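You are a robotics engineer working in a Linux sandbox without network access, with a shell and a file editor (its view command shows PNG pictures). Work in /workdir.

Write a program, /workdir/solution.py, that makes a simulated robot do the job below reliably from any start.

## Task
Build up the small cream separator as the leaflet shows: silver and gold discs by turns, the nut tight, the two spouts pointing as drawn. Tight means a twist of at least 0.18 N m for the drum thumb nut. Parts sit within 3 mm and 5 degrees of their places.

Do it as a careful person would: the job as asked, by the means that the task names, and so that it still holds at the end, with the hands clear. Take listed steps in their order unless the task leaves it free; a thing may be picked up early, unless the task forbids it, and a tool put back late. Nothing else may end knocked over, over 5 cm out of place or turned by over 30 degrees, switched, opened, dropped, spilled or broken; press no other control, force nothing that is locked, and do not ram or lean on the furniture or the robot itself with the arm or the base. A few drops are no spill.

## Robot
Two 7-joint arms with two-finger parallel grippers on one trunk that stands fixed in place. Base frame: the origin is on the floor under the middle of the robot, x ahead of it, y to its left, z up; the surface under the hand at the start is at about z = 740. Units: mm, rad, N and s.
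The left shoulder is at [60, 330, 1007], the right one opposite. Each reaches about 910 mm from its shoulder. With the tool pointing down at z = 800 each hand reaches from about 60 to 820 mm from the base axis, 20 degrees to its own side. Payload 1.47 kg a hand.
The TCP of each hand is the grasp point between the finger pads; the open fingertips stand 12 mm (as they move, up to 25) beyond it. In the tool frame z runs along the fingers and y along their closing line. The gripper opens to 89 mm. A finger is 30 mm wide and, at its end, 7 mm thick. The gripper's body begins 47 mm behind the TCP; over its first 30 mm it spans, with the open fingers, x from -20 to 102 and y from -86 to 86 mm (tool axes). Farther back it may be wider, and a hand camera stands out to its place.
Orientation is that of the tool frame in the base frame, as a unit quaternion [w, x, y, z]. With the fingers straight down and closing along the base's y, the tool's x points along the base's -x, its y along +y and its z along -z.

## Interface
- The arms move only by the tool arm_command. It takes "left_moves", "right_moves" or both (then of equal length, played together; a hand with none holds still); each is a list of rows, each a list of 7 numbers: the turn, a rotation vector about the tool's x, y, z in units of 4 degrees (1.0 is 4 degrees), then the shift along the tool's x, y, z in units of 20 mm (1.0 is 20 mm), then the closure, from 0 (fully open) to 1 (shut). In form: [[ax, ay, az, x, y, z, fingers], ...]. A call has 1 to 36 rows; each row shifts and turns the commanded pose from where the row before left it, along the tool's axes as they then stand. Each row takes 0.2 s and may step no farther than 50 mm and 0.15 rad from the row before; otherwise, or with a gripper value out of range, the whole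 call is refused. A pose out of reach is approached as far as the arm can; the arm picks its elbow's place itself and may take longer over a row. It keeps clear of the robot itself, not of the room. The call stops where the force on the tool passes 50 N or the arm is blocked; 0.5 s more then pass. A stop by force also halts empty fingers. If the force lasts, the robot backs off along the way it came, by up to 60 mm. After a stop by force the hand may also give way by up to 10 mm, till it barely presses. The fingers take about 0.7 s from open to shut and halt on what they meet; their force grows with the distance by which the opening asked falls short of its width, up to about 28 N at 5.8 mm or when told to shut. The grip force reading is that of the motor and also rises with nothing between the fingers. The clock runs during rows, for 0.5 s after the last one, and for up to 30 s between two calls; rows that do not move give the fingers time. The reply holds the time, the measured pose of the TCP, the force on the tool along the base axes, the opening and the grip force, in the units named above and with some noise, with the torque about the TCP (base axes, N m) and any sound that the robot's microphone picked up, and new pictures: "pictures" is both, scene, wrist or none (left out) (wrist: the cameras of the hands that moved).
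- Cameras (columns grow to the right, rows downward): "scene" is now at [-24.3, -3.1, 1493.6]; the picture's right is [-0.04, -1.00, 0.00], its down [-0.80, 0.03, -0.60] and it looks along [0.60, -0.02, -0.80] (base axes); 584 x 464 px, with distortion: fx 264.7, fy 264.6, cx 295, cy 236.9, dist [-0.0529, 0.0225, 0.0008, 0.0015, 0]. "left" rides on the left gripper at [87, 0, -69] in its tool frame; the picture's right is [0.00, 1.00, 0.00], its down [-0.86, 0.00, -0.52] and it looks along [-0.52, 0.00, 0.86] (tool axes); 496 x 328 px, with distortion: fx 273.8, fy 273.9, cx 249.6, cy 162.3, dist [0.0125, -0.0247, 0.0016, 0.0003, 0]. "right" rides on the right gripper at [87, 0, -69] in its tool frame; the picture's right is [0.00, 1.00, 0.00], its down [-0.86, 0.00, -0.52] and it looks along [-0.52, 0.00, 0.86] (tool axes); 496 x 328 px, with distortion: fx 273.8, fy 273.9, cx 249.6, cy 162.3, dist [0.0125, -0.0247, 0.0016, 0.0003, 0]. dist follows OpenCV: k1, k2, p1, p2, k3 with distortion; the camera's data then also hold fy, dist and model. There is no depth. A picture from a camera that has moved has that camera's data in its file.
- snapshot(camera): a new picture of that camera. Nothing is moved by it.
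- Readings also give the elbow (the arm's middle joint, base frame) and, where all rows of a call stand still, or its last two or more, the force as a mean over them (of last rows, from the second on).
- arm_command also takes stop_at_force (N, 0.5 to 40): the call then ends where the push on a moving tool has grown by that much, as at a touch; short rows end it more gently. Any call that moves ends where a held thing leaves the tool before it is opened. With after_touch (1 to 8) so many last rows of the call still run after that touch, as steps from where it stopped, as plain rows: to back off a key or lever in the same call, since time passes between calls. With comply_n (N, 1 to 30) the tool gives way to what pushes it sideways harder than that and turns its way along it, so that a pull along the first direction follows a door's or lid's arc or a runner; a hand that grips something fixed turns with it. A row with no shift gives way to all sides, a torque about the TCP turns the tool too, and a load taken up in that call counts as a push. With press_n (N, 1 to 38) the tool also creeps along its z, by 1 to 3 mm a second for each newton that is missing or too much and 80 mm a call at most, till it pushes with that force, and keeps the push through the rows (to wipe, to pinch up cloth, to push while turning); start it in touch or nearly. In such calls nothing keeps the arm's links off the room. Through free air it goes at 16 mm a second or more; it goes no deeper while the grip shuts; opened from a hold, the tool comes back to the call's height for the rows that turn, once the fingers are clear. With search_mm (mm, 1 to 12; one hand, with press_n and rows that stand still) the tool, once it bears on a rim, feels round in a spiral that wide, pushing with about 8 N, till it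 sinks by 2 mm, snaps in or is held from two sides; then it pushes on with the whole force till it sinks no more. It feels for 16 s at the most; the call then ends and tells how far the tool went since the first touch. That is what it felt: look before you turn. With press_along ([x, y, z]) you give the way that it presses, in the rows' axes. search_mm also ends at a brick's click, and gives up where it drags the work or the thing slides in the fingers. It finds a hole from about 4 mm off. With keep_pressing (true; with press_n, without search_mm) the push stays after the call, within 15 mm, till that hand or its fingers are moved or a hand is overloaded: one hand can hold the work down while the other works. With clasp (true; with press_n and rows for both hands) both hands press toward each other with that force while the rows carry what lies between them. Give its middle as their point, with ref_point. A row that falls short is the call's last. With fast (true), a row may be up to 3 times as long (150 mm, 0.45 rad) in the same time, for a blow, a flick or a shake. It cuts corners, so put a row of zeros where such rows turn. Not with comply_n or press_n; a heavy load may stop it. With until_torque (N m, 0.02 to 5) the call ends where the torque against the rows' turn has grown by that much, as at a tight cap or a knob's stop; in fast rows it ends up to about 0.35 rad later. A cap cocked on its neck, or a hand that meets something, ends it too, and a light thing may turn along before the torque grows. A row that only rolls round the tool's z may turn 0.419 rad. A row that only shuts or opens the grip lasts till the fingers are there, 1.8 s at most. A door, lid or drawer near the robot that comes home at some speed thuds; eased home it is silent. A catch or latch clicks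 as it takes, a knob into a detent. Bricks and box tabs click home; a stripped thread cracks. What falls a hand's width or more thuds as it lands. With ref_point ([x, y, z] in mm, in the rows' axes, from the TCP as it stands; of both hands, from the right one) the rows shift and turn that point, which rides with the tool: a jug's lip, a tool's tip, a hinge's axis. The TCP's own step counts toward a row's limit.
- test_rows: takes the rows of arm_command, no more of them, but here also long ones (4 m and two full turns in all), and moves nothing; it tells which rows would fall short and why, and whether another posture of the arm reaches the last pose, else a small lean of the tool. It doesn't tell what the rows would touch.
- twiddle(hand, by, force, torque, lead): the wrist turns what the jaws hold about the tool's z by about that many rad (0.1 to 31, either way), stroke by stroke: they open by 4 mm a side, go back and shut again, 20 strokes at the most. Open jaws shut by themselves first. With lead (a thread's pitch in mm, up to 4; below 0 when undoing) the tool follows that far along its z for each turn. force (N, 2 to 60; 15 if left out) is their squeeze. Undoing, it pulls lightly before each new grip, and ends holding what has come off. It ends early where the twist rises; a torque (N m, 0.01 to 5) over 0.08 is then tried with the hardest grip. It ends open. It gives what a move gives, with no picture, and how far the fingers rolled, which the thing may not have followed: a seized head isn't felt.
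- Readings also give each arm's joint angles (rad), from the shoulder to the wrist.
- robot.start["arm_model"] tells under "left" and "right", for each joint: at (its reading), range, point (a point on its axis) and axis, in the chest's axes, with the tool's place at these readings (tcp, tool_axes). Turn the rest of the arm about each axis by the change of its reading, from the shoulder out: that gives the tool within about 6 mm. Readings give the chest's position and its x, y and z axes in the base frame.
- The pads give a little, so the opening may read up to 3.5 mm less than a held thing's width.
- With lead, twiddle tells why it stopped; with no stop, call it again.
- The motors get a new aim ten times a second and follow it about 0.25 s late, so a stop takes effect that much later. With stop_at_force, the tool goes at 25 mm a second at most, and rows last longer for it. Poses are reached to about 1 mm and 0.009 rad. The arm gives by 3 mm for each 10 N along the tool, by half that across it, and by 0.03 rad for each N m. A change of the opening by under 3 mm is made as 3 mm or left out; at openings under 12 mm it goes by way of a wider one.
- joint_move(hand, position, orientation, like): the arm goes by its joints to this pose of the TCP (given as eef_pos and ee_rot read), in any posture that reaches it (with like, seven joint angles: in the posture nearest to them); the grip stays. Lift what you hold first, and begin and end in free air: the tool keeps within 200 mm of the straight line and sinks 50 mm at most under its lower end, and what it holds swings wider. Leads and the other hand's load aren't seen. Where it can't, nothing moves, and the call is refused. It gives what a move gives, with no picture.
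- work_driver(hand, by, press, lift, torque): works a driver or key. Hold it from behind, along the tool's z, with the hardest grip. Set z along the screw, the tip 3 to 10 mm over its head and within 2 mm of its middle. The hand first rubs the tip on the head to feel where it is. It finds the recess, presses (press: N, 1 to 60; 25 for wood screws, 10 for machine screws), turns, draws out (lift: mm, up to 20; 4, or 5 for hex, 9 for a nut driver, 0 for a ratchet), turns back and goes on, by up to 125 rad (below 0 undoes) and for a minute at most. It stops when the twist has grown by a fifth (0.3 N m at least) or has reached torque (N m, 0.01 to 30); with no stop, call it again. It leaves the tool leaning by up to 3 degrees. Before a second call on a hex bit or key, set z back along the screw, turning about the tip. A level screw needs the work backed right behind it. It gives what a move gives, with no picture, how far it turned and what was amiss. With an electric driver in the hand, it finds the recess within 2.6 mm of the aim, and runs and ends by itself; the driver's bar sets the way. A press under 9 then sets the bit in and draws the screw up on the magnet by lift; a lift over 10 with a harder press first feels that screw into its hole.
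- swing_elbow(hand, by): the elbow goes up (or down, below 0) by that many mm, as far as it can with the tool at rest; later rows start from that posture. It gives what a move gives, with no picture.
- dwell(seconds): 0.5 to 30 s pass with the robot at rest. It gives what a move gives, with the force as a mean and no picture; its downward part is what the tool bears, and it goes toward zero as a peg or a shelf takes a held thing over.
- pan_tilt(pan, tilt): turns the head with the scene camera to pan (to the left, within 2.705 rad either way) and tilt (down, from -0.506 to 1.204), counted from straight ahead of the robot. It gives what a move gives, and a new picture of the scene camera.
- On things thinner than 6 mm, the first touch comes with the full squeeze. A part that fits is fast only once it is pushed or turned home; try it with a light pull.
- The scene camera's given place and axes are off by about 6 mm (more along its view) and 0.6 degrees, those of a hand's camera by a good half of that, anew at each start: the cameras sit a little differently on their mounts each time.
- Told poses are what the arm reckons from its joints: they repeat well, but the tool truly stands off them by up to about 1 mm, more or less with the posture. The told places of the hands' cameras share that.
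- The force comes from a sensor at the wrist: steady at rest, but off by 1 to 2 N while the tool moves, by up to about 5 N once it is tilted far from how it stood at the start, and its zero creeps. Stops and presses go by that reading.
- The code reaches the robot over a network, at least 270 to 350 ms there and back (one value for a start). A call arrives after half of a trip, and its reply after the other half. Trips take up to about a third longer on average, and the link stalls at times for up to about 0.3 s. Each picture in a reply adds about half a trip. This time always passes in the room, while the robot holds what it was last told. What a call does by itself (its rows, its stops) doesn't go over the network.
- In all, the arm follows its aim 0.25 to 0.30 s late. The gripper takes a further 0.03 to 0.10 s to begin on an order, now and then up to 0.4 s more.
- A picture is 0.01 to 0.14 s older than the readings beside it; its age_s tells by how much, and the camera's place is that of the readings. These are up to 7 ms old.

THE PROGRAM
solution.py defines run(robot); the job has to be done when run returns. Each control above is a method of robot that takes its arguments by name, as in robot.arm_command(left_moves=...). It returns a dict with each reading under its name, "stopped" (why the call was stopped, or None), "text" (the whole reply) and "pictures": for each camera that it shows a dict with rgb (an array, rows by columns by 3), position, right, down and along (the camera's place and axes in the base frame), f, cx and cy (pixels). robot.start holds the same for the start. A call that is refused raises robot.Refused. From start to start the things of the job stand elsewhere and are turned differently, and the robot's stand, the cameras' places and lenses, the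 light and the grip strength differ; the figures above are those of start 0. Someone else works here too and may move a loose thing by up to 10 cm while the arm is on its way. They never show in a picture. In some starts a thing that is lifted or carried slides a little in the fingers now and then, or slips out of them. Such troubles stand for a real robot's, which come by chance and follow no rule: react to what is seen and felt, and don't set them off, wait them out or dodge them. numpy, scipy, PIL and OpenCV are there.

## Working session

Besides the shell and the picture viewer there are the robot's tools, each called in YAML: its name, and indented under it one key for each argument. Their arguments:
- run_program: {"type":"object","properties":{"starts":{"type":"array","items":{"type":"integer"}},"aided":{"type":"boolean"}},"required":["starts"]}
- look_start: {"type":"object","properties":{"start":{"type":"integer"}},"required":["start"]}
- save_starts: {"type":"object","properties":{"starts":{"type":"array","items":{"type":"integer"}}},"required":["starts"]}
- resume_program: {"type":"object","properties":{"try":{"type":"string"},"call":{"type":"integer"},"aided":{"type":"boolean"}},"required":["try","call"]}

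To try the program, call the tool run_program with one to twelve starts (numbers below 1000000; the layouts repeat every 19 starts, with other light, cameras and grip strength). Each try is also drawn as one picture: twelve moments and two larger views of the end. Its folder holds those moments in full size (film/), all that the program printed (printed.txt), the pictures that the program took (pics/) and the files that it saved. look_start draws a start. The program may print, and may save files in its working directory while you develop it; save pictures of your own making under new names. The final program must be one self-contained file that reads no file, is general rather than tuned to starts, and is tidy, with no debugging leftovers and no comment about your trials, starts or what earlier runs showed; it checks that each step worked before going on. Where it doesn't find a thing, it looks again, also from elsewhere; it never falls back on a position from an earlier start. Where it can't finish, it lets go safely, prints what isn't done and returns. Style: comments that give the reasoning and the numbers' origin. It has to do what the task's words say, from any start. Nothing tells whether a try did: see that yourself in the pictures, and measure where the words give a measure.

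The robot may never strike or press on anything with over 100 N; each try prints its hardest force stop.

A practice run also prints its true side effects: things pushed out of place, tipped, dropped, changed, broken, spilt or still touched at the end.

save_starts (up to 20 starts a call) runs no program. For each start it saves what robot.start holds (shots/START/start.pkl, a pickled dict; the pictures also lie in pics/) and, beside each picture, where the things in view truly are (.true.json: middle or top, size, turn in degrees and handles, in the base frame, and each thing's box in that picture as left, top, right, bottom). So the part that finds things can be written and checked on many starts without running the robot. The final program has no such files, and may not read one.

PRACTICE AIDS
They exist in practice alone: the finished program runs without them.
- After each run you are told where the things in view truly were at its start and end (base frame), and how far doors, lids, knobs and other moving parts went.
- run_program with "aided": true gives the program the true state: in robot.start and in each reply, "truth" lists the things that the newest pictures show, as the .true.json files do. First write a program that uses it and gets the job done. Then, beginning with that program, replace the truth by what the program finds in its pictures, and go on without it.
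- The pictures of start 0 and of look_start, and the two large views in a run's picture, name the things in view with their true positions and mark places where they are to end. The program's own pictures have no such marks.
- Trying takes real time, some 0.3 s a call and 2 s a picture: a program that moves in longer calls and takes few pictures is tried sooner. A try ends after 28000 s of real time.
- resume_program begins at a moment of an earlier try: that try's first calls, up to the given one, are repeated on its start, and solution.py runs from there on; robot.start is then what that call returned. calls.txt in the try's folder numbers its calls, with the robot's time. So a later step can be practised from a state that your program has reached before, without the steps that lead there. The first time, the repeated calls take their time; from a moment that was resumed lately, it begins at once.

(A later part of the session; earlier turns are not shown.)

```bash
cd /workdir/dev; cat p0_head.py
```

```text
"""Builds up the small cream separator as its leaflet shows.

The head camera finds the stand and the leaflet. Each hand's camera is then
calibrated on the stand, and finds the parts by fitting their circular edges.
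Each part is looked at before it is taken, while it is held and once it is in
place. A part that was moved or has slipped is searched for and taken anew.

Lengths are in mm and angles in degrees, in the base frame, unless told otherwise.
"""
from itertools import product

import cv2
import numpy as np
from scipy import ndimage
from scipy.spatial.transform import Rotation

# The height of the work surface, as the task gives it.
TABLE = 740.0
UP = np.array([0.0, 0.0, 1.0])


class Trouble(Exception):
    """A step did not work."""


def wrap(angle, period=360.0):
    return (angle + period / 2) % period - period / 2


def toward(angle):
    """The level unit vector at this compass angle (degrees from +x to +y)."""
    angle = np.radians(angle)
    return np.stack([np.cos(angle), np.sin(angle), 0 * angle], -1)


def turned(points, angles):
    """These points turned about the vertical by each of the angles: one row of points for each."""
    x, y, z = np.asarray(points, float).T[..., None]
    return x * toward(angles)[:, None] + y * toward(angles + 90)[:, None] + z * UP


def bearing(vector):
    return np.degrees(np.arctan2(vector[..., 1], vector[..., 0]))


def unit(vector):
    return vector / np.maximum(np.linalg.norm(vector, axis=-1, keepdims=True), 1e-9)


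def tool_axes(pose):
    """Tool axes as columns, for poses (x, y, z, heading, lean, roll).

    At zero angles the fingers point down and the camera side faces +x. A lean
    swings the fingers toward the camera side, about their closing line, so the
    pads stay upright; the heading then turns all of it about the vertical.
    """
    angles = np.asarray(pose, float)[..., 3:] * [1, -1, 1]
    return Rotation.from_euler("ZYX", angles, degrees=True).as_matrix() * [1, -1, -1]


def pose_of(point, axes, near):
    """The pose with these tool axes, its heading within half a turn of `near`."""
    heading, lean, roll = Rotation.from_matrix(axes * [1, -1, -1]).as_euler("ZYX", degrees=True)
    return np.r_[point, near + wrap(heading - near), -lean, roll]


def raised(pose, by):
    return pose + [0, 0, by, 0, 0, 0]


def finger_reach(gap):
    """How far the fingertips stand beyond the TCP: they swing on 52 mm links."""
    return np.sqrt(52.0 ** 2 - (gap / 2 - 10) ** 2) - 26.7
```

```bash
cd /workdir/dev; cat p2_motion.py
```

```text
# The widest opening, and the hand camera's place and line of sight in tool axes, as the task gives them.
OPEN = 89.0
CAMERA = np.array([87.0, 0.0, -69.0])
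SIGHT = np.array([-0.518, 0.0, 0.8555])
FINGER_BALLS = 6


def between(way, step, turn):
    """Poses along the legs of `way`, at most `step` mm and `turn` degrees apart, without the first."""
    poses = []
    for start, end in zip(way[:-1], way[1:]):
        change = end - start
        count = int(np.ceil(max(np.linalg.norm(change[:3]) / step, abs(change[3:]).sum() / turn, 1e-6)))
        poses.extend(start + change * (k + 1) / count for k in range(count))
    return np.array(poses)


def hand_balls(gap):
    """Balls (x, y, z, radius in tool axes) that cover the hand; the first FINGER_BALLS are its fingers."""
    tip, half = finger_reach(gap), gap / 2
    pairs = [(10, half + 3.5, tip - 5, 6), (-10, half + 3.5, tip - 5, 6), (0, half + 6, tip - 22, 15),
             (0, half + 8, tip - 45, 14), (0, 40 + 0.42 * gap, -45 - 0.27 * gap, 13),
             (0, 27, -72, 29), (0, 18, -115, 38), (-48, 7, -88, 11), (-48, 7, -107, 11), (0, 46, -168, 12),
             (93, 6, -83, 23)]
    singles = [(0, 0, -72, 28), (0, 0, -160, 44), (0, 0, -205, 45), (0, 0, -250, 52), (60, 0, -105, 10)]
    return np.array([(x, side * y, z, r) for x, y, z, r in pairs for side in (-1, 1)] + singles, float)


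class Hand:
    """One arm: where it can go, and the calls that move it."""

    def __init__(self, link, name):
        self.link, self.name = link, name
        self.side = 1 if name == "left" else -1
        start = link.robot.start
        self.shoulder = (np.array(start["chest position"], float)
                         + np.array(start["arm_model"][name]["point"][0]) @ np.array(start["chest axes"]))
        self.mount = np.zeros(6)
        self.opening, self.load, self.transfer = OPEN, None, None
        self.aim = self.pose()

    def read(self, what):
        return np.array(self.link.last[f"{self.name}_{what}"], float)

    def pose(self):
        point = self.read("eef_pos")
        axes = Rotation.from_quat(np.roll(self.read("ee_rot"), -1)).as_matrix()
        return pose_of(point, axes, self.outward(point) + self.side * np.degrees(self.read("joint angles")[6]))

    def gap(self):
        return float(self.read("finger_gap"))

    def outward(self, point):
        """The heading straight away from the shoulder, where the last joint is in mid range."""
        return bearing(point[..., :3] - self.shoulder)

    def posture(self, poses):
        """Wrist, elbow, the wrist's bend and the last joint's turn, with the elbow up.

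        From arm_model: the wrist lies 247 mm behind the TCP and 76 mm off the
        tool's axis, the upper arm is 298 mm long, the forearm 351 mm, and the
        forearm's own axis dips by 12.75 degrees from that line.
        """
        axes = tool_axes(poses)
        along, behind = axes[..., 2], poses[:, :3] - 247 * axes[..., 2]
        forearm = unit(behind - self.shoulder)
        for _ in range(3):
            across = forearm - along * (forearm * along).sum(1, keepdims=True)
            wrists = behind - 76 * unit(across)
            span = wrists - self.shoulder
            length = np.clip(np.linalg.norm(span, axis=1), 100, 648)
            dip = (np.arcsin(unit(span)[:, 2])
                   - np.arccos((length ** 2 + 351 ** 2 - 298 ** 2) / (2 * 351 * length)))[:, None]
            level = toward(bearing(span))
            elbows = wrists - 351 * (level * np.cos(dip) + UP * np.sin(dip))
            forearm = level * np.cos(dip - 0.2225) + UP * np.sin(dip - 0.2225)
        bend = np.arctan2((forearm * unit(across)).sum(1), (forearm * along).sum(1))
        turn = np.arccos(np.clip((unit(across) * axes[..., 0]).sum(1), -1, 1))
        return wrists, elbows, np.degrees(bend), np.degrees(turn)

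    def slack(self, poses, bent=14.5):
        """How many mm of reach are left; negative where a pose is not to be used.

        Shoulder to wrist spans 180 to 648 mm and the last joint 175 degrees each
        way. The ends are shunned, and so are the trunk, the other shoulder and the
        far side of the table, where the other arm waits. A straight wrist may flip
        over, so it has to stay `bent` by some degrees; None lets it pass through.
        """
        wrists, _, bend, turn = self.posture(poses)
        span = np.linalg.norm(wrists - self.shoulder, axis=1)
        middles, radii = self.balls(poses, 60)
        trunk = np.hypot(middles[..., 0], np.maximum(abs(middles[..., 1]) - 150, 0)) - radii
        other = np.linalg.norm(middles - self.shoulder * [1, -1, 1], axis=2) - radii
        limits = [640 - span, span - 235, 3 * (150 - abs(poses[:, 3] - self.outward(poses))),
                  380 + self.side * poses[:, 1], trunk[:, :-3].min(1) - 80, other.min(1) - 130]
        if bent is not None:
            limits += [3 * (150 - turn), 3.4 * (bend - bent), 3 * (135 - bend)]
        return np.minimum.reduce(limits)

    def balls(self, poses, gap):
        """Middles and radii of balls that cover the hand and the forearm."""
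        local = hand_balls(gap)
        middles = poses[:, None, :3] + np.einsum("nij,kj->nki", tool_axes(poses), local[:, :3])
        wrists, elbows = self.posture(poses)[:2]
        forearm = wrists[:, None] + (elbows - wrists)[:, None] * np.array([0, 0.2, 0.4, 0.6])[:, None]
        return np.concatenate([middles, forearm], 1), np.r_[local[:, 3], np.full(4, 55.0)]

    def command(self, poses, **options):
        """Send rows through these poses. True if nothing stopped them or kept them short."""
        closure = float(np.clip(1 - self.opening / OPEN, 0, 1))
        chain = np.vstack([self.aim, poses])
        axes = tool_axes(chain)
        turns = Rotation.from_matrix(axes[:-1].transpose(0, 2, 1) @ axes[1:]).as_rotvec(degrees=True)
        shifts = np.einsum("nji,nj->ni", axes[:-1], np.diff(chain[:, :3], axis=0))
        rows = np.c_[turns / 4, shifts / 20, np.full(len(turns), closure)].tolist()
        for first in range(0, len(rows), 36):
            now = {key: value for key, value in options.items() if key != "pictures" or first + 36 >= len(rows)}
            reply = self.link.call("arm_command", **{f"{self.name}_moves": rows[first:first + 36]}, **now)
            if reply["stopped"] or "out of reach" in reply["text"]:
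                self.aim = self.pose()
                return False
        # The joints stick by up to half a millimetre, so a reading corrects the aim only in part.
        drift = self.pose() - chain[-1]
        drift[3] = wrap(drift[3])
        self.aim = chain[-1] + (drift if "press_n" in options or "comply_n" in options else 0.25 * drift)
        return True

    def move(self, *way, step=35.0, settle=2, **options):
        """Go through these poses. Still rows at the end let the arm catch up with its aim."""
        poses = between([self.aim, *way], step, 7.5)
        return self.command(np.vstack([poses] + [poses[-1]] * settle), **options)

    def must_move(self, *way, **options):
        if not self.move(*way, **options):
            raise Trouble(f"the {self.name} hand stopped short ({self.link.last['stopped'] or 'out of reach'})")

    def set_opening(self, opening, **options):
        self.opening = float(np.clip(opening, 0, OPEN))
        self.command(np.array([self.aim] * 2), **options)

    def holding(self):
        """Whether the fingers still stand on a part, short of the opening asked."""
        return self.load is not None and self.gap() > self.opening + 2.5

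    def carried(self, pose):
        """The held part, were the tool at this pose."""
        axes = tool_axes(pose)
        yaw = None if self.load.yaw is None else wrap(self.load.yaw + pose[3])
        return Body(self.load.kind, pose[:3] + axes @ self.load.foot, axes @ self.load.axes, yaw, self.load.swell)

    def hold(self, body, pose):
        """Note that this body rides with the tool, which stands at this pose."""
        axes = tool_axes(pose)
        yaw = None if body.yaw is None else body.yaw - pose[3]
        self.load = Body(body.kind, (body.foot - pose[:3]) @ axes, axes.T @ body.axes, yaw, body.swell)

    def view(self):
        """What the hand's camera sees: the last reply's picture if there is one, else a new one."""
        pictures = self.link.last.get("pictures") or {}
        if self.name not in pictures:
            pictures = self.link.call("snapshot", camera=self.name)["pictures"]
        return View(pictures[self.name], self.mount, self.pose(), self.gap())

    def sighting(self, point, distance, heading, lean):
        """The pose whose camera looks straight at a point from this far."""
        pose = np.r_[0, 0, 0, heading, lean, 0.0]
        pose[:3] = point - tool_axes(pose) @ (CAMERA + distance * SIGHT)
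        return pose

    def home(self):
        """Beside the work and 300 mm over the table, out of the other arm's way."""
        return np.r_[self.shoulder[:2] + (280, self.side * 230), TABLE + 330, self.side * 40, 0, 0]

    def at_home(self):
        return np.linalg.norm(self.aim[:3] - self.home()[:3]) < 30

    def wound_up(self, far=90):
        """Whether the arm has drifted far from the elbow-up posture on which all reach is reckoned."""
        joints = np.degrees(self.read("joint angles"))
        strayed = np.linalg.norm(self.read("elbow") - self.posture(self.aim[None])[1][0])
        swung = abs(joints[0] + self.side * self.outward(self.aim))
        return strayed > far or swung > 75 or abs(joints[4]) > 100 or joints[5] < 0

    def unwind(self):
        """Go home by the joints, into the posture with the elbow up and the last joint centred."""
        pose = self.home()
        angle = -self.side * np.radians(self.outward(pose))
        quaternion = np.roll(Rotation.from_matrix(tool_axes(pose)).as_quat(), 1)
        # The robot's search for a way may fail once and succeed the next time.
        self.link.call("joint_move", 4, hand=self.name, position=pose[:3].tolist(), orientation=quaternion.tolist(),
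                       like=[angle, 0.0, 0.0, 2.0, 0.0, 1.2, 0.0])
        self.aim = self.pose()


class Link:
    """The robot, and the newest of each of its readings."""

    def __init__(self, robot):
        self.robot, self.last = robot, dict(robot.start)

    def call(self, control, tries=1, **arguments):
        try:
            reply = getattr(self.robot, control)(**arguments)
        except self.robot.Refused as refusal:
            if tries > 1:
                return self.call(control, tries - 1, **arguments)
            raise Trouble(f"{control} was refused ({refusal})") from refusal
        self.last = {**self.last, "pictures": {}, **reply}
        return reply
```

```bash
cd /workdir/dev; cat p5_job.py
```

```text
# 0.18 N m is asked; the rest allows for the wrist sensor's error.
TIGHT = 0.26
# The drum's square socket can turn this far (degrees) each way on the spindle.
SOCKET_PLAY = 8.0
# How far above its seat a part may come to rest, and how far below it the hand aims. The arm's height is good to 2 mm.
# On the stand a disc slides on by itself, the nut waits on the thread's start, and the float's well is 8 mm deep.
LANDINGS = {None: (3.5, 4), "silver": (12, 0), "gold": (12, 0), "nut": (13, 4), "float": (6, 4)}
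# Each ring has 1.7 mm of play on the next, so the uppermost may stand up to 5 mm aside. These shifts cover that.
RING_TRIES = [*2.7 * toward(np.array([0.0, 180, 60, 240, 120, 300])), *5 * toward(np.arange(20.0, 360, 40))]
# The heights over its seat at which a part is looked for on the stand.
HEIGHTS = np.arange(-12.0, 13)[:, None] * UP


def lies_over(body):
    """Whether a part is tipped too far for its usual grip. A disc is that already when its rim is off the floor."""
    return body.tip_angle() > (5 if grip_for(body) is FLAT_GRIP else 20)


def easiest(plans):
    return min((transfer for plan in plans for transfer in plan), key=lambda transfer: transfer.cost, default=None)


class Job(Lookout):
    """Builds the separator, one checked step after the other."""

    def __init__(self, robot):
        super().__init__(robot)
        self.bearer = None
        self.nut_tight = self.slid_up = False

    def target(self, hand, kind, seat):
        stand = self.room.stack[0]
        yaw = stand.yaw + TROUGHS.get(kind, 0) if kind in PERIODS else None
        return Body(kind, self.centres.get(hand, stand.foot) + seat * UP, yaw=yaw)

    def plan_to_stand(self, body, seat, least):
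        """A disc is let go on the stem, just before the fingertips (7 mm below it) meet what is under it."""
        target = self.target(None, body.kind, max(seat + 6, 120) if GRIPS[body.kind] is DISC_GRIP else seat)
        top = max(part.at(part.shape.height)[2] for part in self.room.stack)
        return easiest(plan_transfer(self.room, hand, body, target, max(top + 22 - target.foot[2], 30),
                                     body.kind == "nut", least) for hand in self.hands)

    def plan_to_table(self, body, seat, least):
        """A transfer to a free place from which the part can then be taken to the stand. A disc needs an empty peg."""
        index, room = self.room.loose.index(body), 30 + (125 if body.kind in TROUGHS else body.shape.radius)
        places = self.room.free_pegs() if body.kind in ON_PEGS else self.room.free_places(body, self.ground, room)
        for place in places[:30]:
            transfer = easiest(plan_transfer(self.room, hand, body, Body(body.kind, place), 45, False, least)
                               for hand in self.hands)
            if transfer:
                yaw = None if body.yaw is None else body.yaw + transfer.place[3] - transfer.pick[3]
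                self.room.loose[index] = Body(body.kind, place, yaw=yaw)
                onward = self.plan_to_stand(self.room.loose[index], seat, 5.0)
                self.room.loose[index] = body
                if onward:
                    return transfer
        return None

    def plan_upright(self, body, least):
        """A way to stand a fallen part up, at one of the nearest free places that lie well apart."""
        places = []
        for place in self.room.free_places(body, self.ground, body.shape.radius + 40):
            if len(places) < 16 and all(np.linalg.norm(place - other) > 70 for other in places):
                places.append(place)
        if not places or body.kind not in PINCHES:
            return None
        return easiest(plan_righting(self.room, hand, body, places, least) for hand in self.hands)

    def plan(self, kind, seat):
        """The next transfer for this step. The hand's balls are a few mm oversize, which a last try makes use of."""
        bodies = [body for body in self.room.loose if body.kind == kind]
        if not bodies:
            raise Trouble(f"the {NAMES[kind]} was not found")
        # A part that has fallen is seen to first, while it is fresh in mind where it lies.
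        fallen = [body for body in bodies if lies_over(body) or self.room.axis_of(body)[2] < 0]
        if kind == "base" and not fallen and bodies[0].yaw is None:
            self.read_socket(bodies[0])
        for least in (1.0, -6.0):
            if fallen and (transfer := self.plan_upright(fallen[0], least)):
                return transfer
            for planner in (self.plan_to_stand, self.plan_to_table):
                transfers = (planner(body, seat, least) for body in bodies if body not in fallen)
                if transfer := easiest([filter(None, transfers)]):
                    return transfer
        # It may be no such part at all, so the next search passes it over.
        self.lose(bodies[0])
        self.fallen.add(kind)
        self.doubted = [bodies[0].middle()]
        raise Trouble(f"no hand can take the {NAMES[kind]}")

    def aim_at(self, transfer):
        """Look at the part from just above its grip. Returns the grip's pose by that look, and the way up from it."""
        hand, body = transfer.hand, transfer.body
        dbg("=====", body.kind, hand.name, transfer.pick, transfer.place, transfer.cost)
        if hand.wound_up():
            dbg("unwind", np.degrees(hand.read("joint angles")), hand.read("elbow"))
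            self.park(hand)
        TAG[0] = "look"
        hand.opening = transfer.grip.opening
        view = self.go(hand, raised(transfer.pick, transfer.grip.rise))
        planned, seen = body.foot.copy(), self.confirm(view, body)
        self.check_neighbours(view, body)
        self.follow_trough(view, seen)
        if isinstance(transfer.grip, Pinch):
            body.foot += (seen.middle() - body.middle()) * [1, 1, 0]
            return transfer.pick + np.r_[body.foot - planned, 0, 0, 0], UP
        body.foot, body.axes, body.yaw = np.r_[seen.foot[:2], planned[2]], seen.axes, seen.yaw
        if abs(body.foot[2] - PEG_SHOULDER) < 1 and body.tip_angle() < 1:
            self.room.note_peg(body.foot)
        tip = Rotation.align_vectors([seen.axes[:, 2]], [UP])[0].as_matrix()
        point = body.foot + tip @ (transfer.pick[:3] - planned)
        return pose_of(point, tip @ tool_axes(transfer.pick), transfer.pick[3]), seen.axes[:, 2]

    def come_down(self, transfer, pose, way_up):
        """Bring the open fingers round the part, ready to stop at a touch, and see that it is still there."""
        hand, body = transfer.hand, transfer.body
        TAG[0] = "down"
        hand.must_move(pose + np.r_[(transfer.grip.rise - 10) * way_up, 0, 0, 0], settle=0)
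        if not hand.move(pose, step=4, stop_at_force=7, pictures="wrist") and hand.aim[2] > pose[2] + 3:
            self.lose(body)
            raise Trouble(f"the fingers met something over the {NAMES[body.kind]}")
        if transfer.grip is FLAT_GRIP:
            # Feel for the table, and bear on it with about 4 N so that both fingertips lie on it.
            hand.move(raised(pose, -8), step=1, stop_at_force=4)
            hand.move(raised(hand.aim, -2), step=1, pictures="wrist")
            dbg("touch", hand.aim[2] - pose[2], hand.pose()[2] - pose[2], hand.read("wrist_force"))
        # In the hand's shade colours fade, so only the edges tell whether the part is still there.
        view, blockers = hand.view(), self.neighbours(body)
        merit = locate(view, body, grid(3, 1), STANDING, blockers).merit
        dbg("down", merit, visible_outline(view, body, blockers)[3])
        if merit < 0.3 < visible_outline(view, body, blockers)[3]:
            self.lose(body)
            raise Trouble(f"the {NAMES[body.kind]} has gone from under the hand")

    def grasp(self, transfer):
        """Take the part, and learn where it sits in the hand. False if that has to be tried anew."""
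        hand, body, grip = transfer.hand, transfer.body, transfer.grip
        pose, way_up = self.aim_at(transfer)
        self.come_down(transfer, pose, way_up)
        # The full squeeze comes at 6 mm under the width; asking for less would only shoot a slipping part away.
        TAG[0] = "shut"
        hand.set_opening(grip.width - 8, pictures="wrist")
        dbg("gap", hand.gap(), hand.read("finger_force"), hand.read("wrist_force"))
        view = hand.view()
        if grip is FLAT_GRIP and not self.comes_up(hand, pose):
            return False
        if abs(hand.gap() - grip.width) > (2.5 if grip.aside else 4.5):
            self.lose(body)
            raise Trouble(f"the {NAMES[body.kind]} is not between the fingers")
        # The pads have centred the part and its height is still known, so this picture also tells its swell.
        # A wide part's size tells its height better than the arm does.
        shifts = grid(5, 1)[abs(grid(5, 1) @ tool_axes(pose)[:, 1]) < 1.2]
        spread = (1, 1, 1.5 if body.shape.wide else 0.02, FIXED, FIXED, 0.3)
        seen = locate(view, body, shifts, spread, self.neighbours(body))
        dbg("shut", seen.foot - body.foot, seen.merit, seen.swell)
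        if body.kind in TROUGHS:
            # The wall has flats; settling on one, the pads swing the spout about themselves by up to 4 degrees.
            seen.yaw += wrap(bearing(seen.foot - view.tool[:3]) - bearing(body.foot - view.tool[:3]))
        hand.hold(seen if seen.merit > 0.45 and isinstance(grip, Grip) else body, view.tool)
        hand.load.merit = max(seen.merit, 0.5)
        hand.transfer, transfer.pick = transfer, pose
        self.room.loose.remove(body)
        return True

    def comes_up(self, hand, pose):
        """Whether a flat disc follows the fingers by 10 mm; if not, they let go.

        Its rim is 1.5 mm high and has twelve flats, which can't be seen. It holds
        only across them (54.1 mm), not across the corners (56 mm). Fingers that
        slide up the cone mostly turn it onto its flats; if not, they were at a corner.
        """
        gap = hand.gap()
        if 53 < gap < 54.6 and hand.move(raised(pose, 10), step=1.5) and hand.gap() > 53:
            return True
        self.slid_up = gap < 54.6 and not self.slid_up
        self.room.rim_turn += 0 if self.slid_up else 6 if 54.6 < gap < 55.35 else 15
        dbg("stays down", self.room.rim_turn)
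        self.release(hand)
        return False

    @staticmethod
    def follow_trough(view, body):
        """Update a spout's direction if the picture shows its trough plainly."""
        yaw = trough_direction(view, body) if body.kind in TROUGHS else None
        if yaw is not None: dbg("  trough", wrap(yaw - body.yaw))
        if yaw is not None and abs(wrap(yaw - body.yaw)) < 20:
            body.yaw = yaw

    def check_load(self, hand):
        """Find the held part anew in the hand's picture, judging by how well it matched when it was taken.

        A wide part shows its place to 0.5 mm. For the others, a change under 1.4 mm
        and 2 degrees, or one that matches hardly better, is taken for noise.
        """
        name, wide, view = NAMES[hand.load.kind], hand.load.shape.wide, hand.view()
        if not hand.holding():
            raise Trouble(f"the {name} slipped out of the fingers")
        expected, axes = hand.carried(view.tool), tool_axes(view.tool)
        pivot = (view.tool[:3] + (finger_reach(hand.gap()) - 6) * axes[:, 2] - expected.foot) @ expected.axes[:, 2]
        seen, usual, expected.merit = None, hand.load.merit, match(view, expected)
        # A slide along the line of sight hardly shows, so a far fit has to be clearly better than the near one.
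        for reach, swing in ((1.5, 0), (10, 0), (10, 6), (10, -6), (10, 12), (10, -12), (10, 20), (10, -20)):
            guess = expected.shifted(np.r_[0, 0, 0, np.radians(swing) * axes[:, 1] @ expected.axes[:, :2]], pivot)
            shifts = grid(reach, min(reach / 3, 1)) @ axes[:, [0, 2, 1]].T
            found = locate(view, guess, shifts, (2, 2, 2, 0.03, 0.03, 0.3) if wide else (1, 1, 1, 0.04, 0.04, FIXED),
                           pivot=pivot)
            seen = found if seen is None or found.merit > seen.merit + 0.08 else seen
            if seen.merit > 0.8 * usual:
                break
        slide, tipped = np.linalg.norm(seen.foot - expected.foot), np.linalg.norm(seen.axes[:, 2] - expected.axes[:, 2])
        dbg("held", (seen.foot - expected.foot) @ axes, "tip", np.degrees(tipped), seen.merit, expected.merit, usual, hand.gap())
        if seen.merit < 0.45 * usual:
            raise Trouble(f"the {name} has shifted in the fingers")
        plain = wide or seen.merit > expected.merit + 0.15 and (slide > 1.4 or np.degrees(tipped) > 2)
        body = seen if plain and seen.merit > 0.6 * usual else expected
        self.follow_trough(view, body)
        hand.hold(body, view.tool)
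        hand.load.merit = max(usual, seen.merit) if wide else usual

    @staticmethod
    def placing(hand, target, heading):
        """The tool pose, near this heading, that stands the held part upright at the target."""
        if target.yaw is not None:
            heading += wrap(target.yaw - hand.load.yaw - heading, PERIODS[target.kind])
        pose = np.r_[0, 0, 0, heading, hand.aim[4:]]
        upright = Rotation.align_vectors([UP], [hand.carried(pose).axes[:, 2]])[0].as_matrix()
        pose = pose_of(pose[:3], upright @ tool_axes(pose), heading)
        pose[:3] = target.foot - hand.carried(pose).foot
        return pose

    @staticmethod
    def lower(hand, pose, beyond):
        """Go straight down to `beyond` mm under a pose, or until the part rests. Returns how far short of it that was.

        A stop comes 0.25 s late, which at 7.5 mm a second adds about 6 N.
        """
        if hand.aim[2] > pose[2] + 16 and not hand.move(np.r_[hand.aim[:2], pose[2] + 15, hand.aim[3:]],
                                                        step=2.5, stop_at_force=4, settle=0):
            return hand.aim[2] - pose[2]
        hand.move(np.r_[hand.aim[:2], pose[2] - beyond, hand.aim[3:]], step=1.5, stop_at_force=4)
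        return hand.pose()[2] - pose[2]

    def set_down(self, hand, target, heading, lift):
        """Bring the held part over the target and lower it; if it lands on a rim, look again and find the way in."""
        allowed, beyond = LANDINGS.get(target.kind if self.room.off_axis(target.foot) < 20 else None, LANDINGS[None])
        # Feeling round under pressure would drag the loose rings aside, so over them other places are tried from above.
        on_rings = target.shape.wide or target.kind == "float"
        asides = [0 * UP] * 2 + (RING_TRIES if on_rings else [0 * UP])
        TAG[0] = "hover"
        self.go(hand, raised(self.placing(hand, target, heading), lift))
        self.check_load(hand)
        for attempt, aside in enumerate(asides):
            TAG[0] = "place"
            hand.must_move(raised(self.placing(hand, target, heading), lift - 14), step=7, pictures="wrist")
            self.check_load(hand)
            pose = self.placing(hand, target, heading)
            hand.must_move(pose + np.r_[aside + (lift - 16) * UP, 0, 0, 0])
            short = self.lower(hand, pose, beyond)
            dbg("placed", short, hand.read("wrist_force"), hand.gap(), aside)
            if short <= allowed and aside.any():
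                # The rings below stood aside; drawing this part past the middle by their play brings them back.
                middle = raised(pose, short + 1)
                hand.move(middle - np.r_[1.7 * unit(aside), 0, 0, 0], middle, step=1, stop_at_force=12)
                short = self.lower(hand, pose, beyond)
            elif short > allowed and attempt > 0 and not on_rings and hand.holding():
                down = -tool_axes(hand.aim)[2]
                hand.command(np.array([hand.aim] * 3), press_n=8, search_mm=4, press_along=down.tolist())
                short = self.lower(hand, pose, beyond)
                dbg("felt", short, hand.read("wrist_force"), hand.gap())
            if not hand.holding():
                raise Trouble(f"the {NAMES[target.kind]} slipped out of the fingers")
            if short <= allowed:
                return
            hand.must_move(np.r_[hand.aim[:2], pose[2] + max(lift - 14, short + 6), hand.aim[3:]], step=6, settle=0)
        raise Trouble(f"the {NAMES[target.kind]} does not go down into its place")

    def lift(self, hand):
        TAG[0] = "lift"
        hand.must_move(raised(hand.aim, 30), step=10, pictures="wrist")
        self.check_load(hand)

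    @staticmethod
    def release(hand):
        """Open by 6 mm a side and rise until the fingertips are clear."""
        TAG[0] = "release"
        hand.load = None
        hand.set_opening(hand.gap() + 12)
        hand.move(raised(hand.aim, 40), step=10)

    def tighten(self, hand, target):
        """Run the nut down its 2 mm thread until the twist has twice risen to TIGHT with the nut on the hood."""
        TAG[0] = "nut"
        hand.load, grip, firm, idle = None, GRIPS["nut"], 0, 0
        for _ in range(10):
            reply = self.link.call("twiddle", hand=hand.name, by=10.0, force=15, torque=TIGHT, lead=2.0)
            hand.aim, hand.opening = hand.pose(), grip.width + 12
            view = hand.view()
            nut = locate(view, target, np.arange(-3.0, 14)[:, None] * UP, (0.3, 0.3, 3, 0.02, 0.02, 0.1))
            dbg("twiddle", reply["stopped"], reply["fingers rolled"], hand.aim, "nut", nut.foot - target.foot, nut.merit)
            if nut.merit < 0.5 or colouring(view, nut) < 0.5:
                raise Trouble("the nut has left the stem")
            resisted = "torque" in (reply["stopped"] or "")
            if resisted and nut.foot[2] > target.foot[2] + 4.5:
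                # A nut that binds this high has started askew: back it off by a turn.
                self.link.call("twiddle", hand=hand.name, by=-6.0, force=15, lead=-2.0)
                hand.aim, resisted = hand.pose(), False
            firm = firm + 1 if resisted else 0
            idle = idle + 1 if not resisted and nut.foot[2] < target.foot[2] + 2 else 0
            if idle == 3:
                # Nearly five turns on the hood with no twist: the thread takes the nut only one way up.
                self.room.nut_axis = -UP
                raise Trouble("the nut turns freely on the stem and has to be turned over")
            # The tool wanders by a few mm, so it is centred anew, high enough to follow 10 rad (3.2 mm) of thread.
            hand.must_move(grip.poses(target.foot + 2 * UP, hand.aim[3:4], 0, 0)[0], step=3)
            if firm == 2:
                # Tightening has driven the drum to the end of its play; bring it back square with the spindle.
                hand.set_opening(grip.width - 8)
                hand.move(hand.aim + [0, 0, 0, SOCKET_PLAY, 0, 0])
                self.nut_tight = True
                return
        raise Trouble("the nut does not come tight")

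    @staticmethod
    def fit_wide(view, target):
        """The best fit of a wide part near its place, and how far it is from there."""
        shifts = (grid(7, 1) + HEIGHTS[:, None]).reshape(-1, 3)
        seen = locate(view, target, shifts, (1, 1, 2, 0.02, 0.02, 0.3))
        # With one side of its 8 mm skirt left on the rim, it stands 4 mm high and is tipped by about 0.11 rad.
        for tip in 0.11 * toward(np.arange(0.0, 360, 45)) if seen.merit < 0.75 else ():
            cocked = locate(view, target.shifted(np.r_[4 * UP, tip[:2]]), grid(7, 1), (2, 2, 2, 0.04, 0.04, 0.3))
            seen = cocked if cocked.merit > seen.merit + 0.05 else seen
        return seen, seen.foot - target.foot

    def fit_small(self, view, target, rims):
        """The same for a small part. Its size tells its distance poorly, so it is held to the axis of the top rim."""
        stem = self.room.stack[1:2] if target.kind in ON_PEGS else []
        rim = Body(rims[-1].kind, np.r_[target.foot[:2], rims[-1].foot[2]])
        guess = target.shifted(np.r_[locate(view, rim, grid(5, 1), STANDING, [target]).foot - rim.foot, 0, 0])
        play = 0.3 if target.kind == "float" else 0.03
        spread = (play, play, 3, 0.02, 0.02, 0.3)
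        seen = locate(view, guess, HEIGHTS, spread, rims + stem)
        if target.kind == "silver" and len(self.room.stack) == 2:
            # The bare drum base has a silver cone of its own, so that has to match worse than the disc does.
            bare = Body("base", np.r_[guess.foot[:2], stem[0].foot[2]])
            seen.merit *= locate(view, bare, HEIGHTS, spread, rims).merit < max(seen.merit, 0.7)
        return seen, seen.foot - guess.foot

    def sits_right(self, view, target):
        """Whether a picture shows the part in its place, and the best fit of it there if it shows at all."""
        rims = [body for body in self.room.stack if body.shape.wide]
        seen, miss = self.fit_wide(view, target) if target.shape.wide else self.fit_small(view, target, rims)
        colour = colouring(view, seen, rims)
        # Glare dims a disc's edges, but its colour differs from that of the one under it.
        shown = colour > 0.5 and seen.merit > (0.4 if target.kind in ON_PEGS and colour > 0.85 else 0.55)
        dbg("check", target.kind, miss, "tip", seen.tip_angle(), seen.merit, colour)
        # A picture tells a small part's height only to 3 mm or so; a disc that stands high also holds up the hood.
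        high = 3 if target.shape.wide else 6 if target.kind in ON_PEGS else 4.5
        # The task allows 3 mm and 5 degrees; the angles keep a margin for the fit's error.
        right = shown and np.hypot(*miss[:2]) < 3 and miss[2] < high and seen.tip_angle() < 3.5
        if target.kind in TROUGHS:
            seen.yaw = trough_direction(view, seen)
            dbg("  trough", seen.yaw)
            shown = shown and seen.yaw is not None
            right = right and shown and abs(wrap(seen.yaw - target.yaw)) < 3
        return right and (target.kind != "nut" or self.nut_tight), seen if shown else None

    def inspect(self, hand, kind, seat):
        """Whether the part sits in its place; it then joins the stack. Seen astray there, it is loose again."""
        TAG[0] = "check"
        target, astray = self.target(hand, kind, seat), []
        point = target.at(target.shape.height) + (45 * toward(target.yaw) if kind in TROUGHS else 0)
        # The fingers hide a trough from some sides.
        for swing in (0, 80, -80, 120, -120, 40, -40) if kind in TROUGHS else (0, 80, -80):
            self.room.stack.append(target)
            try:
                view = self.look_at(hand, point, 190, 31 if kind in TROUGHS else 0, swing)
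            finally:
                self.room.stack.pop()
            right, seen = self.sits_right(view, target) if view else (False, None)
            if right:
                self.room.stack.append(target)
                self.bearer = None
                return True
            astray += [seen] if seen else []
        if astray:
            # The pegs' wood can pass for a trough in one picture, so the direction that most of them give counts.
            yaws = np.array([body.yaw or 0.0 for body in astray])
            votes = (abs(wrap(yaws[:, None] - yaws)) < 5).sum(1) + [body.merit for body in astray]
            self.room.loose.append(astray[votes.argmax()])
        else:
            self.hints.append(target.foot)
            self.fallen.add(kind)
            self.bearer = None
        return False

    def install(self, kind, seat):
        """One step of the leaflet. After a trouble it goes on from what it finds."""
        # A part that was let go over the stand may have come to rest in its place.
        if self.bearer and kind in self.missing() and self.inspect(self.bearer, kind, seat):
            return
        for _ in range(12):
            self.search()
            transfer = self.plan(kind, seat)
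            try:
                if not self.grasp(transfer):
                    continue
                if isinstance(transfer.grip, Pinch):
                    self.stand_up(transfer)
                elif self.room.off_axis(transfer.target.foot) > 20:
                    self.put_on_table(transfer)
                else:
                    self.put_on_stand(transfer, seat)
                    return
            except Trouble:
                self.room.failed += [transfer.pick, transfer.place]
                raise
        raise Trouble(f"the {NAMES[kind]} does not come to stand where a hand can take it")

    def put_on_stand(self, transfer, seat):
        hand, kind = transfer.hand, transfer.body.kind
        target = self.target(hand, kind, transfer.target.foot[2] - self.room.stack[0].foot[2])
        threaded = kind == "nut" and self.room.off_axis(transfer.body.foot) < 4
        if not threaded:
            self.lift(hand)
        self.bearer, self.room.latest = hand, Body(kind, target.foot + 15 * UP, yaw=target.yaw)
        if not threaded:
            self.set_down(hand, target, transfer.place[3], transfer.lift)
        if kind == "nut":
            self.tighten(hand, target)
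        self.release(hand)
        if not self.inspect(hand, kind, seat):
            raise Trouble(f"the {NAMES[kind]} does not sit right")

    def put_on_table(self, transfer):
        hand, target = transfer.hand, transfer.target
        self.lift(hand)
        self.set_down(hand, target, transfer.place[3], transfer.lift)
        body = hand.carried(hand.pose())
        self.room.loose.append(Body(body.kind, np.r_[body.foot[:2], target.foot[2]], yaw=body.yaw))
        self.release(hand)

    def stand_up(self, transfer):
        """Swing a pinched part over and lower it. Where it then comes to rest has to be seen."""
        hand, place, arc = transfer.hand, transfer.place, np.zeros((1, 6))
        body = hand.carried(place)
        if transfer.grip.rolls and ROLLED < body.tip_angle() < 100:
            # The middle swings round the edge that stands on the table, as far down as the hand may go.
            radius, height = transfer.grip.width / 2, body.at(transfer.grip.height)[2] - TABLE
            tips = np.linspace(np.radians(body.tip_angle()), np.arcsin(np.clip(height / radius, 0.6, 0.9)), 16)[:, None]
            arc = radius * (np.sin(tips) * UP - np.cos(tips) * toward(bearing(body.axes[:, 2])))
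            arc = np.c_[arc, 0 * arc]
            place = np.r_[(place + arc[0] - arc[-1])[:2], place[2] + arc[0, 2] - height, place[3:]]
        TAG[0] = "swing"
        hand.must_move(raised(hand.aim, transfer.lift), step=10, pictures="wrist")
        self.go(hand, raised(place, transfer.lift))
        self.lower(hand, place, 3 * transfer.grip.rolls)
        dbg("swung", hand.pose() - place, hand.gap(), body.tip_angle())
        if len(arc) > 1:
            # 3 mm lower, the edge bears on the table with some 10 N and does not slide.
            hand.move(*raised(hand.aim + arc - arc[0], -3), stop_at_force=28, pictures="wrist")
            dbg("rolled", hand.pose() - transfer.place, hand.gap(), hand.read("wrist_force"), np.degrees(tips[-1]))
        if body.kind == "nut":
            self.room.nut_axis = tool_axes(place) @ tool_axes(transfer.pick).T @ self.room.axis_of(transfer.body)
        self.hints = [transfer.target.foot]
        self.fallen.add(body.kind)
        self.release(hand)

    def let_go(self, hand):
        """Put a held part back where it came from, or failing that straight down, and open the fingers."""
        if hand.holding():
            pose = hand.transfer.pick
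            if not isinstance(hand.transfer.grip, Pinch):
                pose = self.placing(hand, Body(hand.load.kind, hand.transfer.body.foot), pose[3])
            try:
                self.go(hand, raised(pose, 45))
            except Trouble:
                pose = raised(hand.aim, TABLE + 4 - hand.carried(hand.aim).lowest())
            self.lower(hand, pose, 2)
        self.hints.append(hand.aim[:3])
        self.fallen.add(hand.load.kind)
        if self.room.off_axis(hand.aim) > 150:
            self.bearer = None
        self.release(hand)

    def recover(self):
        """Empty the hands, and take both home into an easy posture."""
        TAG[0] = "recover"
        for hand in self.hands if self.room.stack else []:
            try:
                if hand.load:
                    self.let_go(hand)
                elif not hand.at_home():
                    self.release(hand)
                self.park(hand)
                hand.unwind()
            except Trouble as trouble:
                print(f"While clearing the hands: {trouble}.")

    def persist(self, action, *arguments):
        """Try an action until it works; whether it did."""
        for _ in range(TRIES):
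            try:
                action(*arguments)
                return True
            except (Trouble, ValueError, cv2.error) as trouble:
                # The last two come from a picture in which nothing can be fitted; that too calls for a new look.
                dbg("TROUBLE", trouble, "" if isinstance(trouble, Trouble) else traceback.format_exc())
                print(f"Trouble: {trouble}.")
                self.recover()
        return False


def run(robot):
    job = Job(robot)
    if job.persist(job.find_stand) and job.persist(job.survey):
        for kind, seat in STEPS:
            if not job.persist(job.install, kind, seat):
                break
        job.persist(lambda: [job.park(hand) for hand in job.hands])
    left = job.wanted() if job.room.stack else [kind for kind, _ in STEPS]
    print("Not done: " + ", ".join(NAMES[kind] for kind in left) + "." if left else "The separator is built up.")
```

```bash
cd /workdir/dev; cat p4_look.py
```

```text
# From 450 mm a hand's camera takes in 800 by 540 mm, so these views cover all that the arms can reach.
SURVEY = {"left": [(400, 280), (760, 270)], "right": [(420, -150), (460, -520), (720, -470), (760, -120)]}
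# How often a step is begun anew before it is given up.
TRIES = 6


class Lookout:
    """Moves the hands about, and keeps track of where things are."""

    def __init__(self, robot):
        self.link = Link(robot)
        self.hands = [Hand(self.link, "left"), Hand(self.link, "right")]
        self.room = Room(self.hands)
        self.centres = {}
        self.hints, self.ground, self.doubted, self.fallen = [], [], [], set()

    def travel(self, hand, goal, **options):
        way = self.room.route(hand, hand.aim, goal, max(hand.gap(), hand.opening), hand.load)
        if way is None:
            raise Trouble(f"there is no free way for the {hand.name} hand")
        hand.must_move(*way, **options)

    def park(self, hand):
        try:
            if not hand.at_home():
                self.travel(hand, hand.home())
        except Trouble:
            # Where rows fall short, the joints still find a way. It may dip by 50 mm, so the hand first rises.
            clear = self.room.cylinders()[:, 3].max() + 80
            for inward in (0, 80):
                if hand.aim[2] < clear:
                    nearer = hand.aim[:3] - inward * toward(hand.outward(hand.aim))
                    hand.move(np.r_[nearer[:2], clear + 20, hand.aim[3:]])
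            if hand.aim[2] < clear or hand.load:
                raise
        if hand.wound_up() or not hand.at_home():
            hand.unwind()

    def go(self, hand, goal):
        """Move there past everything, once the other arm is out of the way, and take a picture."""
        self.park(self.hands[hand is self.hands[0]])
        if hand.load is None and hand.wound_up(160):
            self.park(hand)
        self.travel(hand, goal, pictures="wrist")
        return hand.view()

    def look_at(self, hand, point, distance, lean=31, swing=0):
        """A picture of a point from the clear pose nearest to the wanted one; None if the hand gets to no such pose.

        At a lean of 31 degrees the camera looks straight down.
        """
        choices = [(abs(tilt - lean) + 0.3 * abs(turn - swing) + 60 * abs(far - 1),
                    hand.sighting(point, far * distance, hand.outward(point) + turn, tilt))
                   for tilt in (0, 10, 20, 31, 40, 50) for turn in range(-120, 121, 20) for far in (0.85, 1, 1.2)]
        poses = np.array([pose for _, pose in sorted(choices, key=lambda choice: choice[0])])
        poses = poses[hand.slack(poses) > 12]
        if len(poses):
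            poses = poses[self.room.clearance(hand, poses, max(hand.gap(), hand.opening)) > 22]
        if not len(poses):
            return None
        eyes, points = poses[:, :3] + tool_axes(poses) @ CAMERA, np.tile(point, (len(poses), 1))
        hidden = np.any([body.hides(points, eyes) for body in self.room.stack + self.room.loose], 0)
        try:
            return self.go(hand, poses[hidden.argmin()])
        except Trouble:
            dbg("  no look")
            self.park(hand)
            return None

    def nearest_hand(self, point):
        return min(self.hands, key=lambda hand: np.linalg.norm(point - hand.shoulder))

    def find_stand(self):
        """Clear the head camera's view, and find the stand and the leaflet with it."""
        for hand in self.hands:
            hand.unwind()
        TAG[0] = "scene"
        stand = None
        for pan, tilt in ((-0.1, 0.92), (0.3, 0.85), (-0.5, 0.85), (0.0, 0.7), (0.1, 1.1)):
            view = View(self.link.call("pan_tilt", pan=pan, tilt=tilt)["pictures"]["scene"])
            stands = [body for body in detect(view, ["stand"]) if body.merit > 0.55]
            stand = stand or max(stands, key=lambda body: body.merit, default=None)
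            self.room.leaflet = self.room.leaflet or find_leaflet(view)
            dbg("scene", stand and stand.foot, stand and stand.merit, self.room.leaflet)
            if stand and self.room.leaflet:
                self.room.stack = [stand]
                return
        raise Trouble("the stand and the leaflet were not found")

    def set_camera(self, hand):
        """Calibrate a hand's camera on the stand. Returns the views taken, the one from afar first."""
        TAG[0] = "cal"
        hand.opening = 0
        far = self.look_at(hand, self.room.stack[0].at(60), 400)
        if far is None:
            raise Trouble(f"the {hand.name} hand can't look at the stand")
        stand = Body("stand", locate(far, self.room.stack[0], grid(40, 1.5), STANDING).foot)
        views = [self.look_at(hand, stand.at(105), 180, lean, swing)
                 for lean, swing in ((40, -60), (0, -80), (0, 0), (40, 0), (40, 60), (0, 80))]
        views = [view for view in views if view]
        mount, stand, quality = calibrate(views, stand) if len(views) > 3 else (None, None, 0)
        dbg("cal", hand.name, len(views), mount[:3], np.degrees(mount[3:]), stand.foot, quality)
        if quality < 0.55:
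            raise Trouble(f"the {hand.name} camera could not be set by the stand")
        hand.mount = mount
        far.remount(mount)
        # Each arm keeps its own measure of the stand, which has that arm's errors in it.
        self.centres[hand] = self.room.stack[0].foot = stand.foot
        return [far, *views]

    def survey(self):
        """Calibrate both cameras, and find the crank and the parts."""
        wide, close = [], []
        for hand in self.hands[::-1]:
            views = self.set_camera(hand)
            close += views
            TAG[0] = "survey"
            wide += views[:1] + [self.look_at(hand, np.r_[spot, TABLE], 450) for spot in SURVEY[hand.name]]
        self.room.stack[0].yaw = crank_direction(close, self.room.stack[0])
        dbg("crank", self.room.stack[0].yaw)
        self.take_stock([view for view in wide if view])
        self.search()

    def wanted(self):
        return [kind for kind, _ in STEPS[len(self.room.stack) - 1:]]

    def missing(self):
        kinds = self.wanted()
        for body in self.room.loose:
            kinds.remove(body.kind)
        return kinds

    def take_stock(self, views):
        """Add the missing parts that these pictures show: large ones first, and no two in one place."""
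        found = []
        for view in views:
            for body in detect(view, [kind for kind in SHAPES if kind in set(self.missing()) - self.fallen]):
                if body.kind in TROUGHS:
                    body.yaw = trough_direction(view, body)
                if body.kind not in TROUGHS or body.yaw is not None:
                    found.append(body)
        for body in sorted(found, key=lambda body: (list(SHAPES).index(body.kind), -body.merit)):
            if (body.merit > 0.62 and body.kind in self.missing()
                    and not any(overlap(body, other) for other in self.room.loose + self.room.stack[:1])):
                self.room.loose.append(body)
                dbg("  stock", body.kind, np.round(body.foot), body.merit)
                self.ground.append(body.foot)
                if body.foot[2] > TABLE + 10:
                    self.room.note_peg(body.foot)

    def lose(self, body):
        """A part is not where it was; it will be looked for round that place first."""
        self.room.loose.remove(body)
        self.hints.append(body.foot)

    def measure(self, hand, view, guess, floor):
        """A part that lies anyhow near a guess, by this picture and two more from other sides; or None."""
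        TAG[0] = "measure"
        swing = view.tool[3] - hand.outward(guess.middle())
        views = [self.look_at(hand, guess.middle(), 280, 0, wrap(swing + turn)) for turn in (120, -120)]
        views = [view] + [other for other in views if other]
        body = triangulate(views, guess, floor, self.neighbours(guess))
        dbg("  measure", body.kind, body.middle(), "tip", body.tip_angle(), "low", body.lowest() - TABLE, body.merit)
        if len(views) < 2 or body.merit < 0.65 or body.lowest() < TABLE - 6:
            return None
        # It may be a part that is known already, or a piece of a trough or of the crank.
        for other in self.room.loose + self.room.stack:
            if other.shape is body.shape and np.linalg.norm(body.middle() - other.middle()) < 12:
                return None
            if len(appendages(other)) and apart(body.middle()[None, None], 0, appendages(other)) < -2:
                return None
        if body.kind == "nut" and body.tip_angle() > 90:
            body = Body("nut", body.at(body.shape.height), body.axes * [1, -1, -1])
        # Views that are nearly alike tell the height poorly, but with nothing near it a part can only be on the table.
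        alone = apart((body.middle() - 200 * UP)[None, None], 0, self.room.cylinders()[:-1])[0] > body.shape.radius + 10
        rest = TABLE if alone else min((TABLE, BOARD, PEG_SHOULDER), key=lambda level: abs(level - body.lowest()))
        if alone or abs(rest - body.lowest()) < 4:
            body = Body(body.kind, body.foot, np.eye(3) if body.tip_angle() < 5 else body.axes)
            body.foot[2] += rest - body.lowest()
        if body.kind in TROUGHS:
            yaws = [yaw for view in views if (yaw := trough_direction(view, body)) is not None]
            body.yaw = yaws[0] if yaws else None
        return None if body.kind in TROUGHS and body.yaw is None else body

    def may_lie_at(self, point, tried):
        return (self.room.off_leaflet(point) > 0 and min(np.linalg.norm(point - place) for place in self.ground) < 300
                and all(np.linalg.norm((point - place)[:2]) > 25 for place in tried))

    def on_table(self, view, point):
        """Whether the mat or the pegs' board is round this point, and not the floor beyond the table's edge."""
        round_it = np.r_[point[:2], TABLE] + 75 * toward(np.arange(0.0, 360, 10))
        round_it = round_it[view.shows(round_it, self.room.stack + self.room.loose)]
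        return (len(round_it) < 6 or self.room.by_pegs(point)
                or tinted("mat", view.sample(view.rgb, view.project(round_it)[None])).mean() > 0.4)

    def find_fallen(self, hand, view, tried):
        """Add a missing part that this picture shows in any attitude, on the table or in the stand's cup."""
        for kind in sorted(set(self.missing()) & self.fallen):
            known = self.room.stack + self.room.loose
            guesses = [(body, body.middle(), TABLE) for body in detect(view, [kind])
                       if not any(overlap(body, other) for other in known)]
            for floor in (TABLE, CUP):
                points = [point for point in strays(view, kind, known, floor) if self.may_lie_at(point, tried)
                          and (self.on_table(view, point) if floor == TABLE else self.room.off_axis(point) < 60)]
                for point in points[:3]:
                    blockers = self.neighbours(Body(kind, point))
                    guesses += [(guess, point, floor) for guess in tumbled(view, kind, point, floor, blockers)[:1]]
            dbg("  strays", kind, [(np.round(p).tolist(), round(float(g.merit), 2)) for g, p, f in guesses])
            # A peg's wood is much like brass, so what lies on the mat comes first.
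            guesses.sort(key=lambda guess: 0.2 * (kind == "nut" and self.room.by_pegs(guess[1])) - guess[0].merit)
            for guess, point, floor in guesses[:2]:
                if guess.merit > 0.58 and self.may_lie_at(point, tried):
                    tried.append(point)
                    body = self.measure(hand, view, guess, floor)
                    if body:
                        self.room.loose.append(body)
                        break

    def search(self):
        """Look until no part is missing: round the hinted places, then all over the table from new sides."""
        spots = [np.r_[x, y, TABLE] for y in (300, 30, -240, -510) for x in (380, 700)]
        looks = [(np.r_[hint[:2], TABLE], swing) for swing in (0, 80, -80) for hint in self.hints]
        tried, self.doubted = self.doubted, []
        for point, swing in looks + [(spot, swing) for swing in (60, -60) for spot in spots]:
            if not self.missing():
                break
            TAG[0] = "search"
            dbg("search", self.missing(), point, swing)
            hand = self.nearest_hand(point)
            hand.opening = 0
            view = self.look_at(hand, point, 360, swing=swing)
            if view:
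                self.take_stock([view])
                self.find_fallen(hand, view, tried)
        # What was not found standing may have fallen over.
        self.fallen.update(self.missing())
        self.hints = self.hints[-3:] if self.missing() else []

    def neighbours(self, body):
        return [other for other in self.room.loose + self.room.stack
                if other is not body and np.linalg.norm(other.foot[:2] - body.foot[:2]) < 220]

    def confirm(self, view, body):
        """The body as this close picture shows it, within 8 mm of where it was."""
        blockers = self.neighbours(body)
        seen = locate(view, body, grid(8, 1), STANDING if body.tip_angle() < 1 else TIPPED, blockers,
                      pivot=body.shape.height / 2)
        dbg(TAG[0], body.kind, seen.foot - body.foot, seen.merit, colouring(view, seen, blockers))
        if seen.merit < 0.5 or colouring(view, seen, blockers) < 0.5:
            self.lose(body)
            raise Trouble(f"the {NAMES[body.kind]} is not where it was")
        return seen

    def check_neighbours(self, view, body):
        """Someone may have moved a part that this picture should show, perhaps into the hand's way."""
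        for other in self.neighbours(body):
            blockers = self.neighbours(other)
            if other in self.room.loose and visible_outline(view, other, blockers)[3] > 0.7:
                seen = locate(view, other, grid(8, 1), STANDING, blockers, tries=2)
                if seen.merit < 0.7: dbg("  neighbour", other.kind, seen.merit, colouring(view, seen, blockers))
                if seen.merit < 0.4:
                    self.lose(other)
                    raise Trouble(f"the {NAMES[other.kind]} is not where it was")

    def read_socket(self, base):
        """Look at the drum base from the side to learn how its socket is turned."""
        TAG[0] = "marks"
        for hand in sorted(self.hands, key=lambda hand: np.linalg.norm(base.foot - hand.shoulder)):
            for angle in (90, -90, 180, 0):
                view = self.look_at(hand, base.at(40) + 100 * toward(hand.outward(base.foot) + angle), 200, 20)
                if view is None or visible_outline(view, base, self.neighbours(base))[3] < 0.5:
                    continue
                yaw, plainness = socket_direction(view, self.confirm(view, base), self.neighbours(base))
                dbg("marks", yaw, plainness)
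                if plainness > 0.09:
                    base.yaw = yaw
                    return
        raise Trouble("the drum base's marks were not seen")
```

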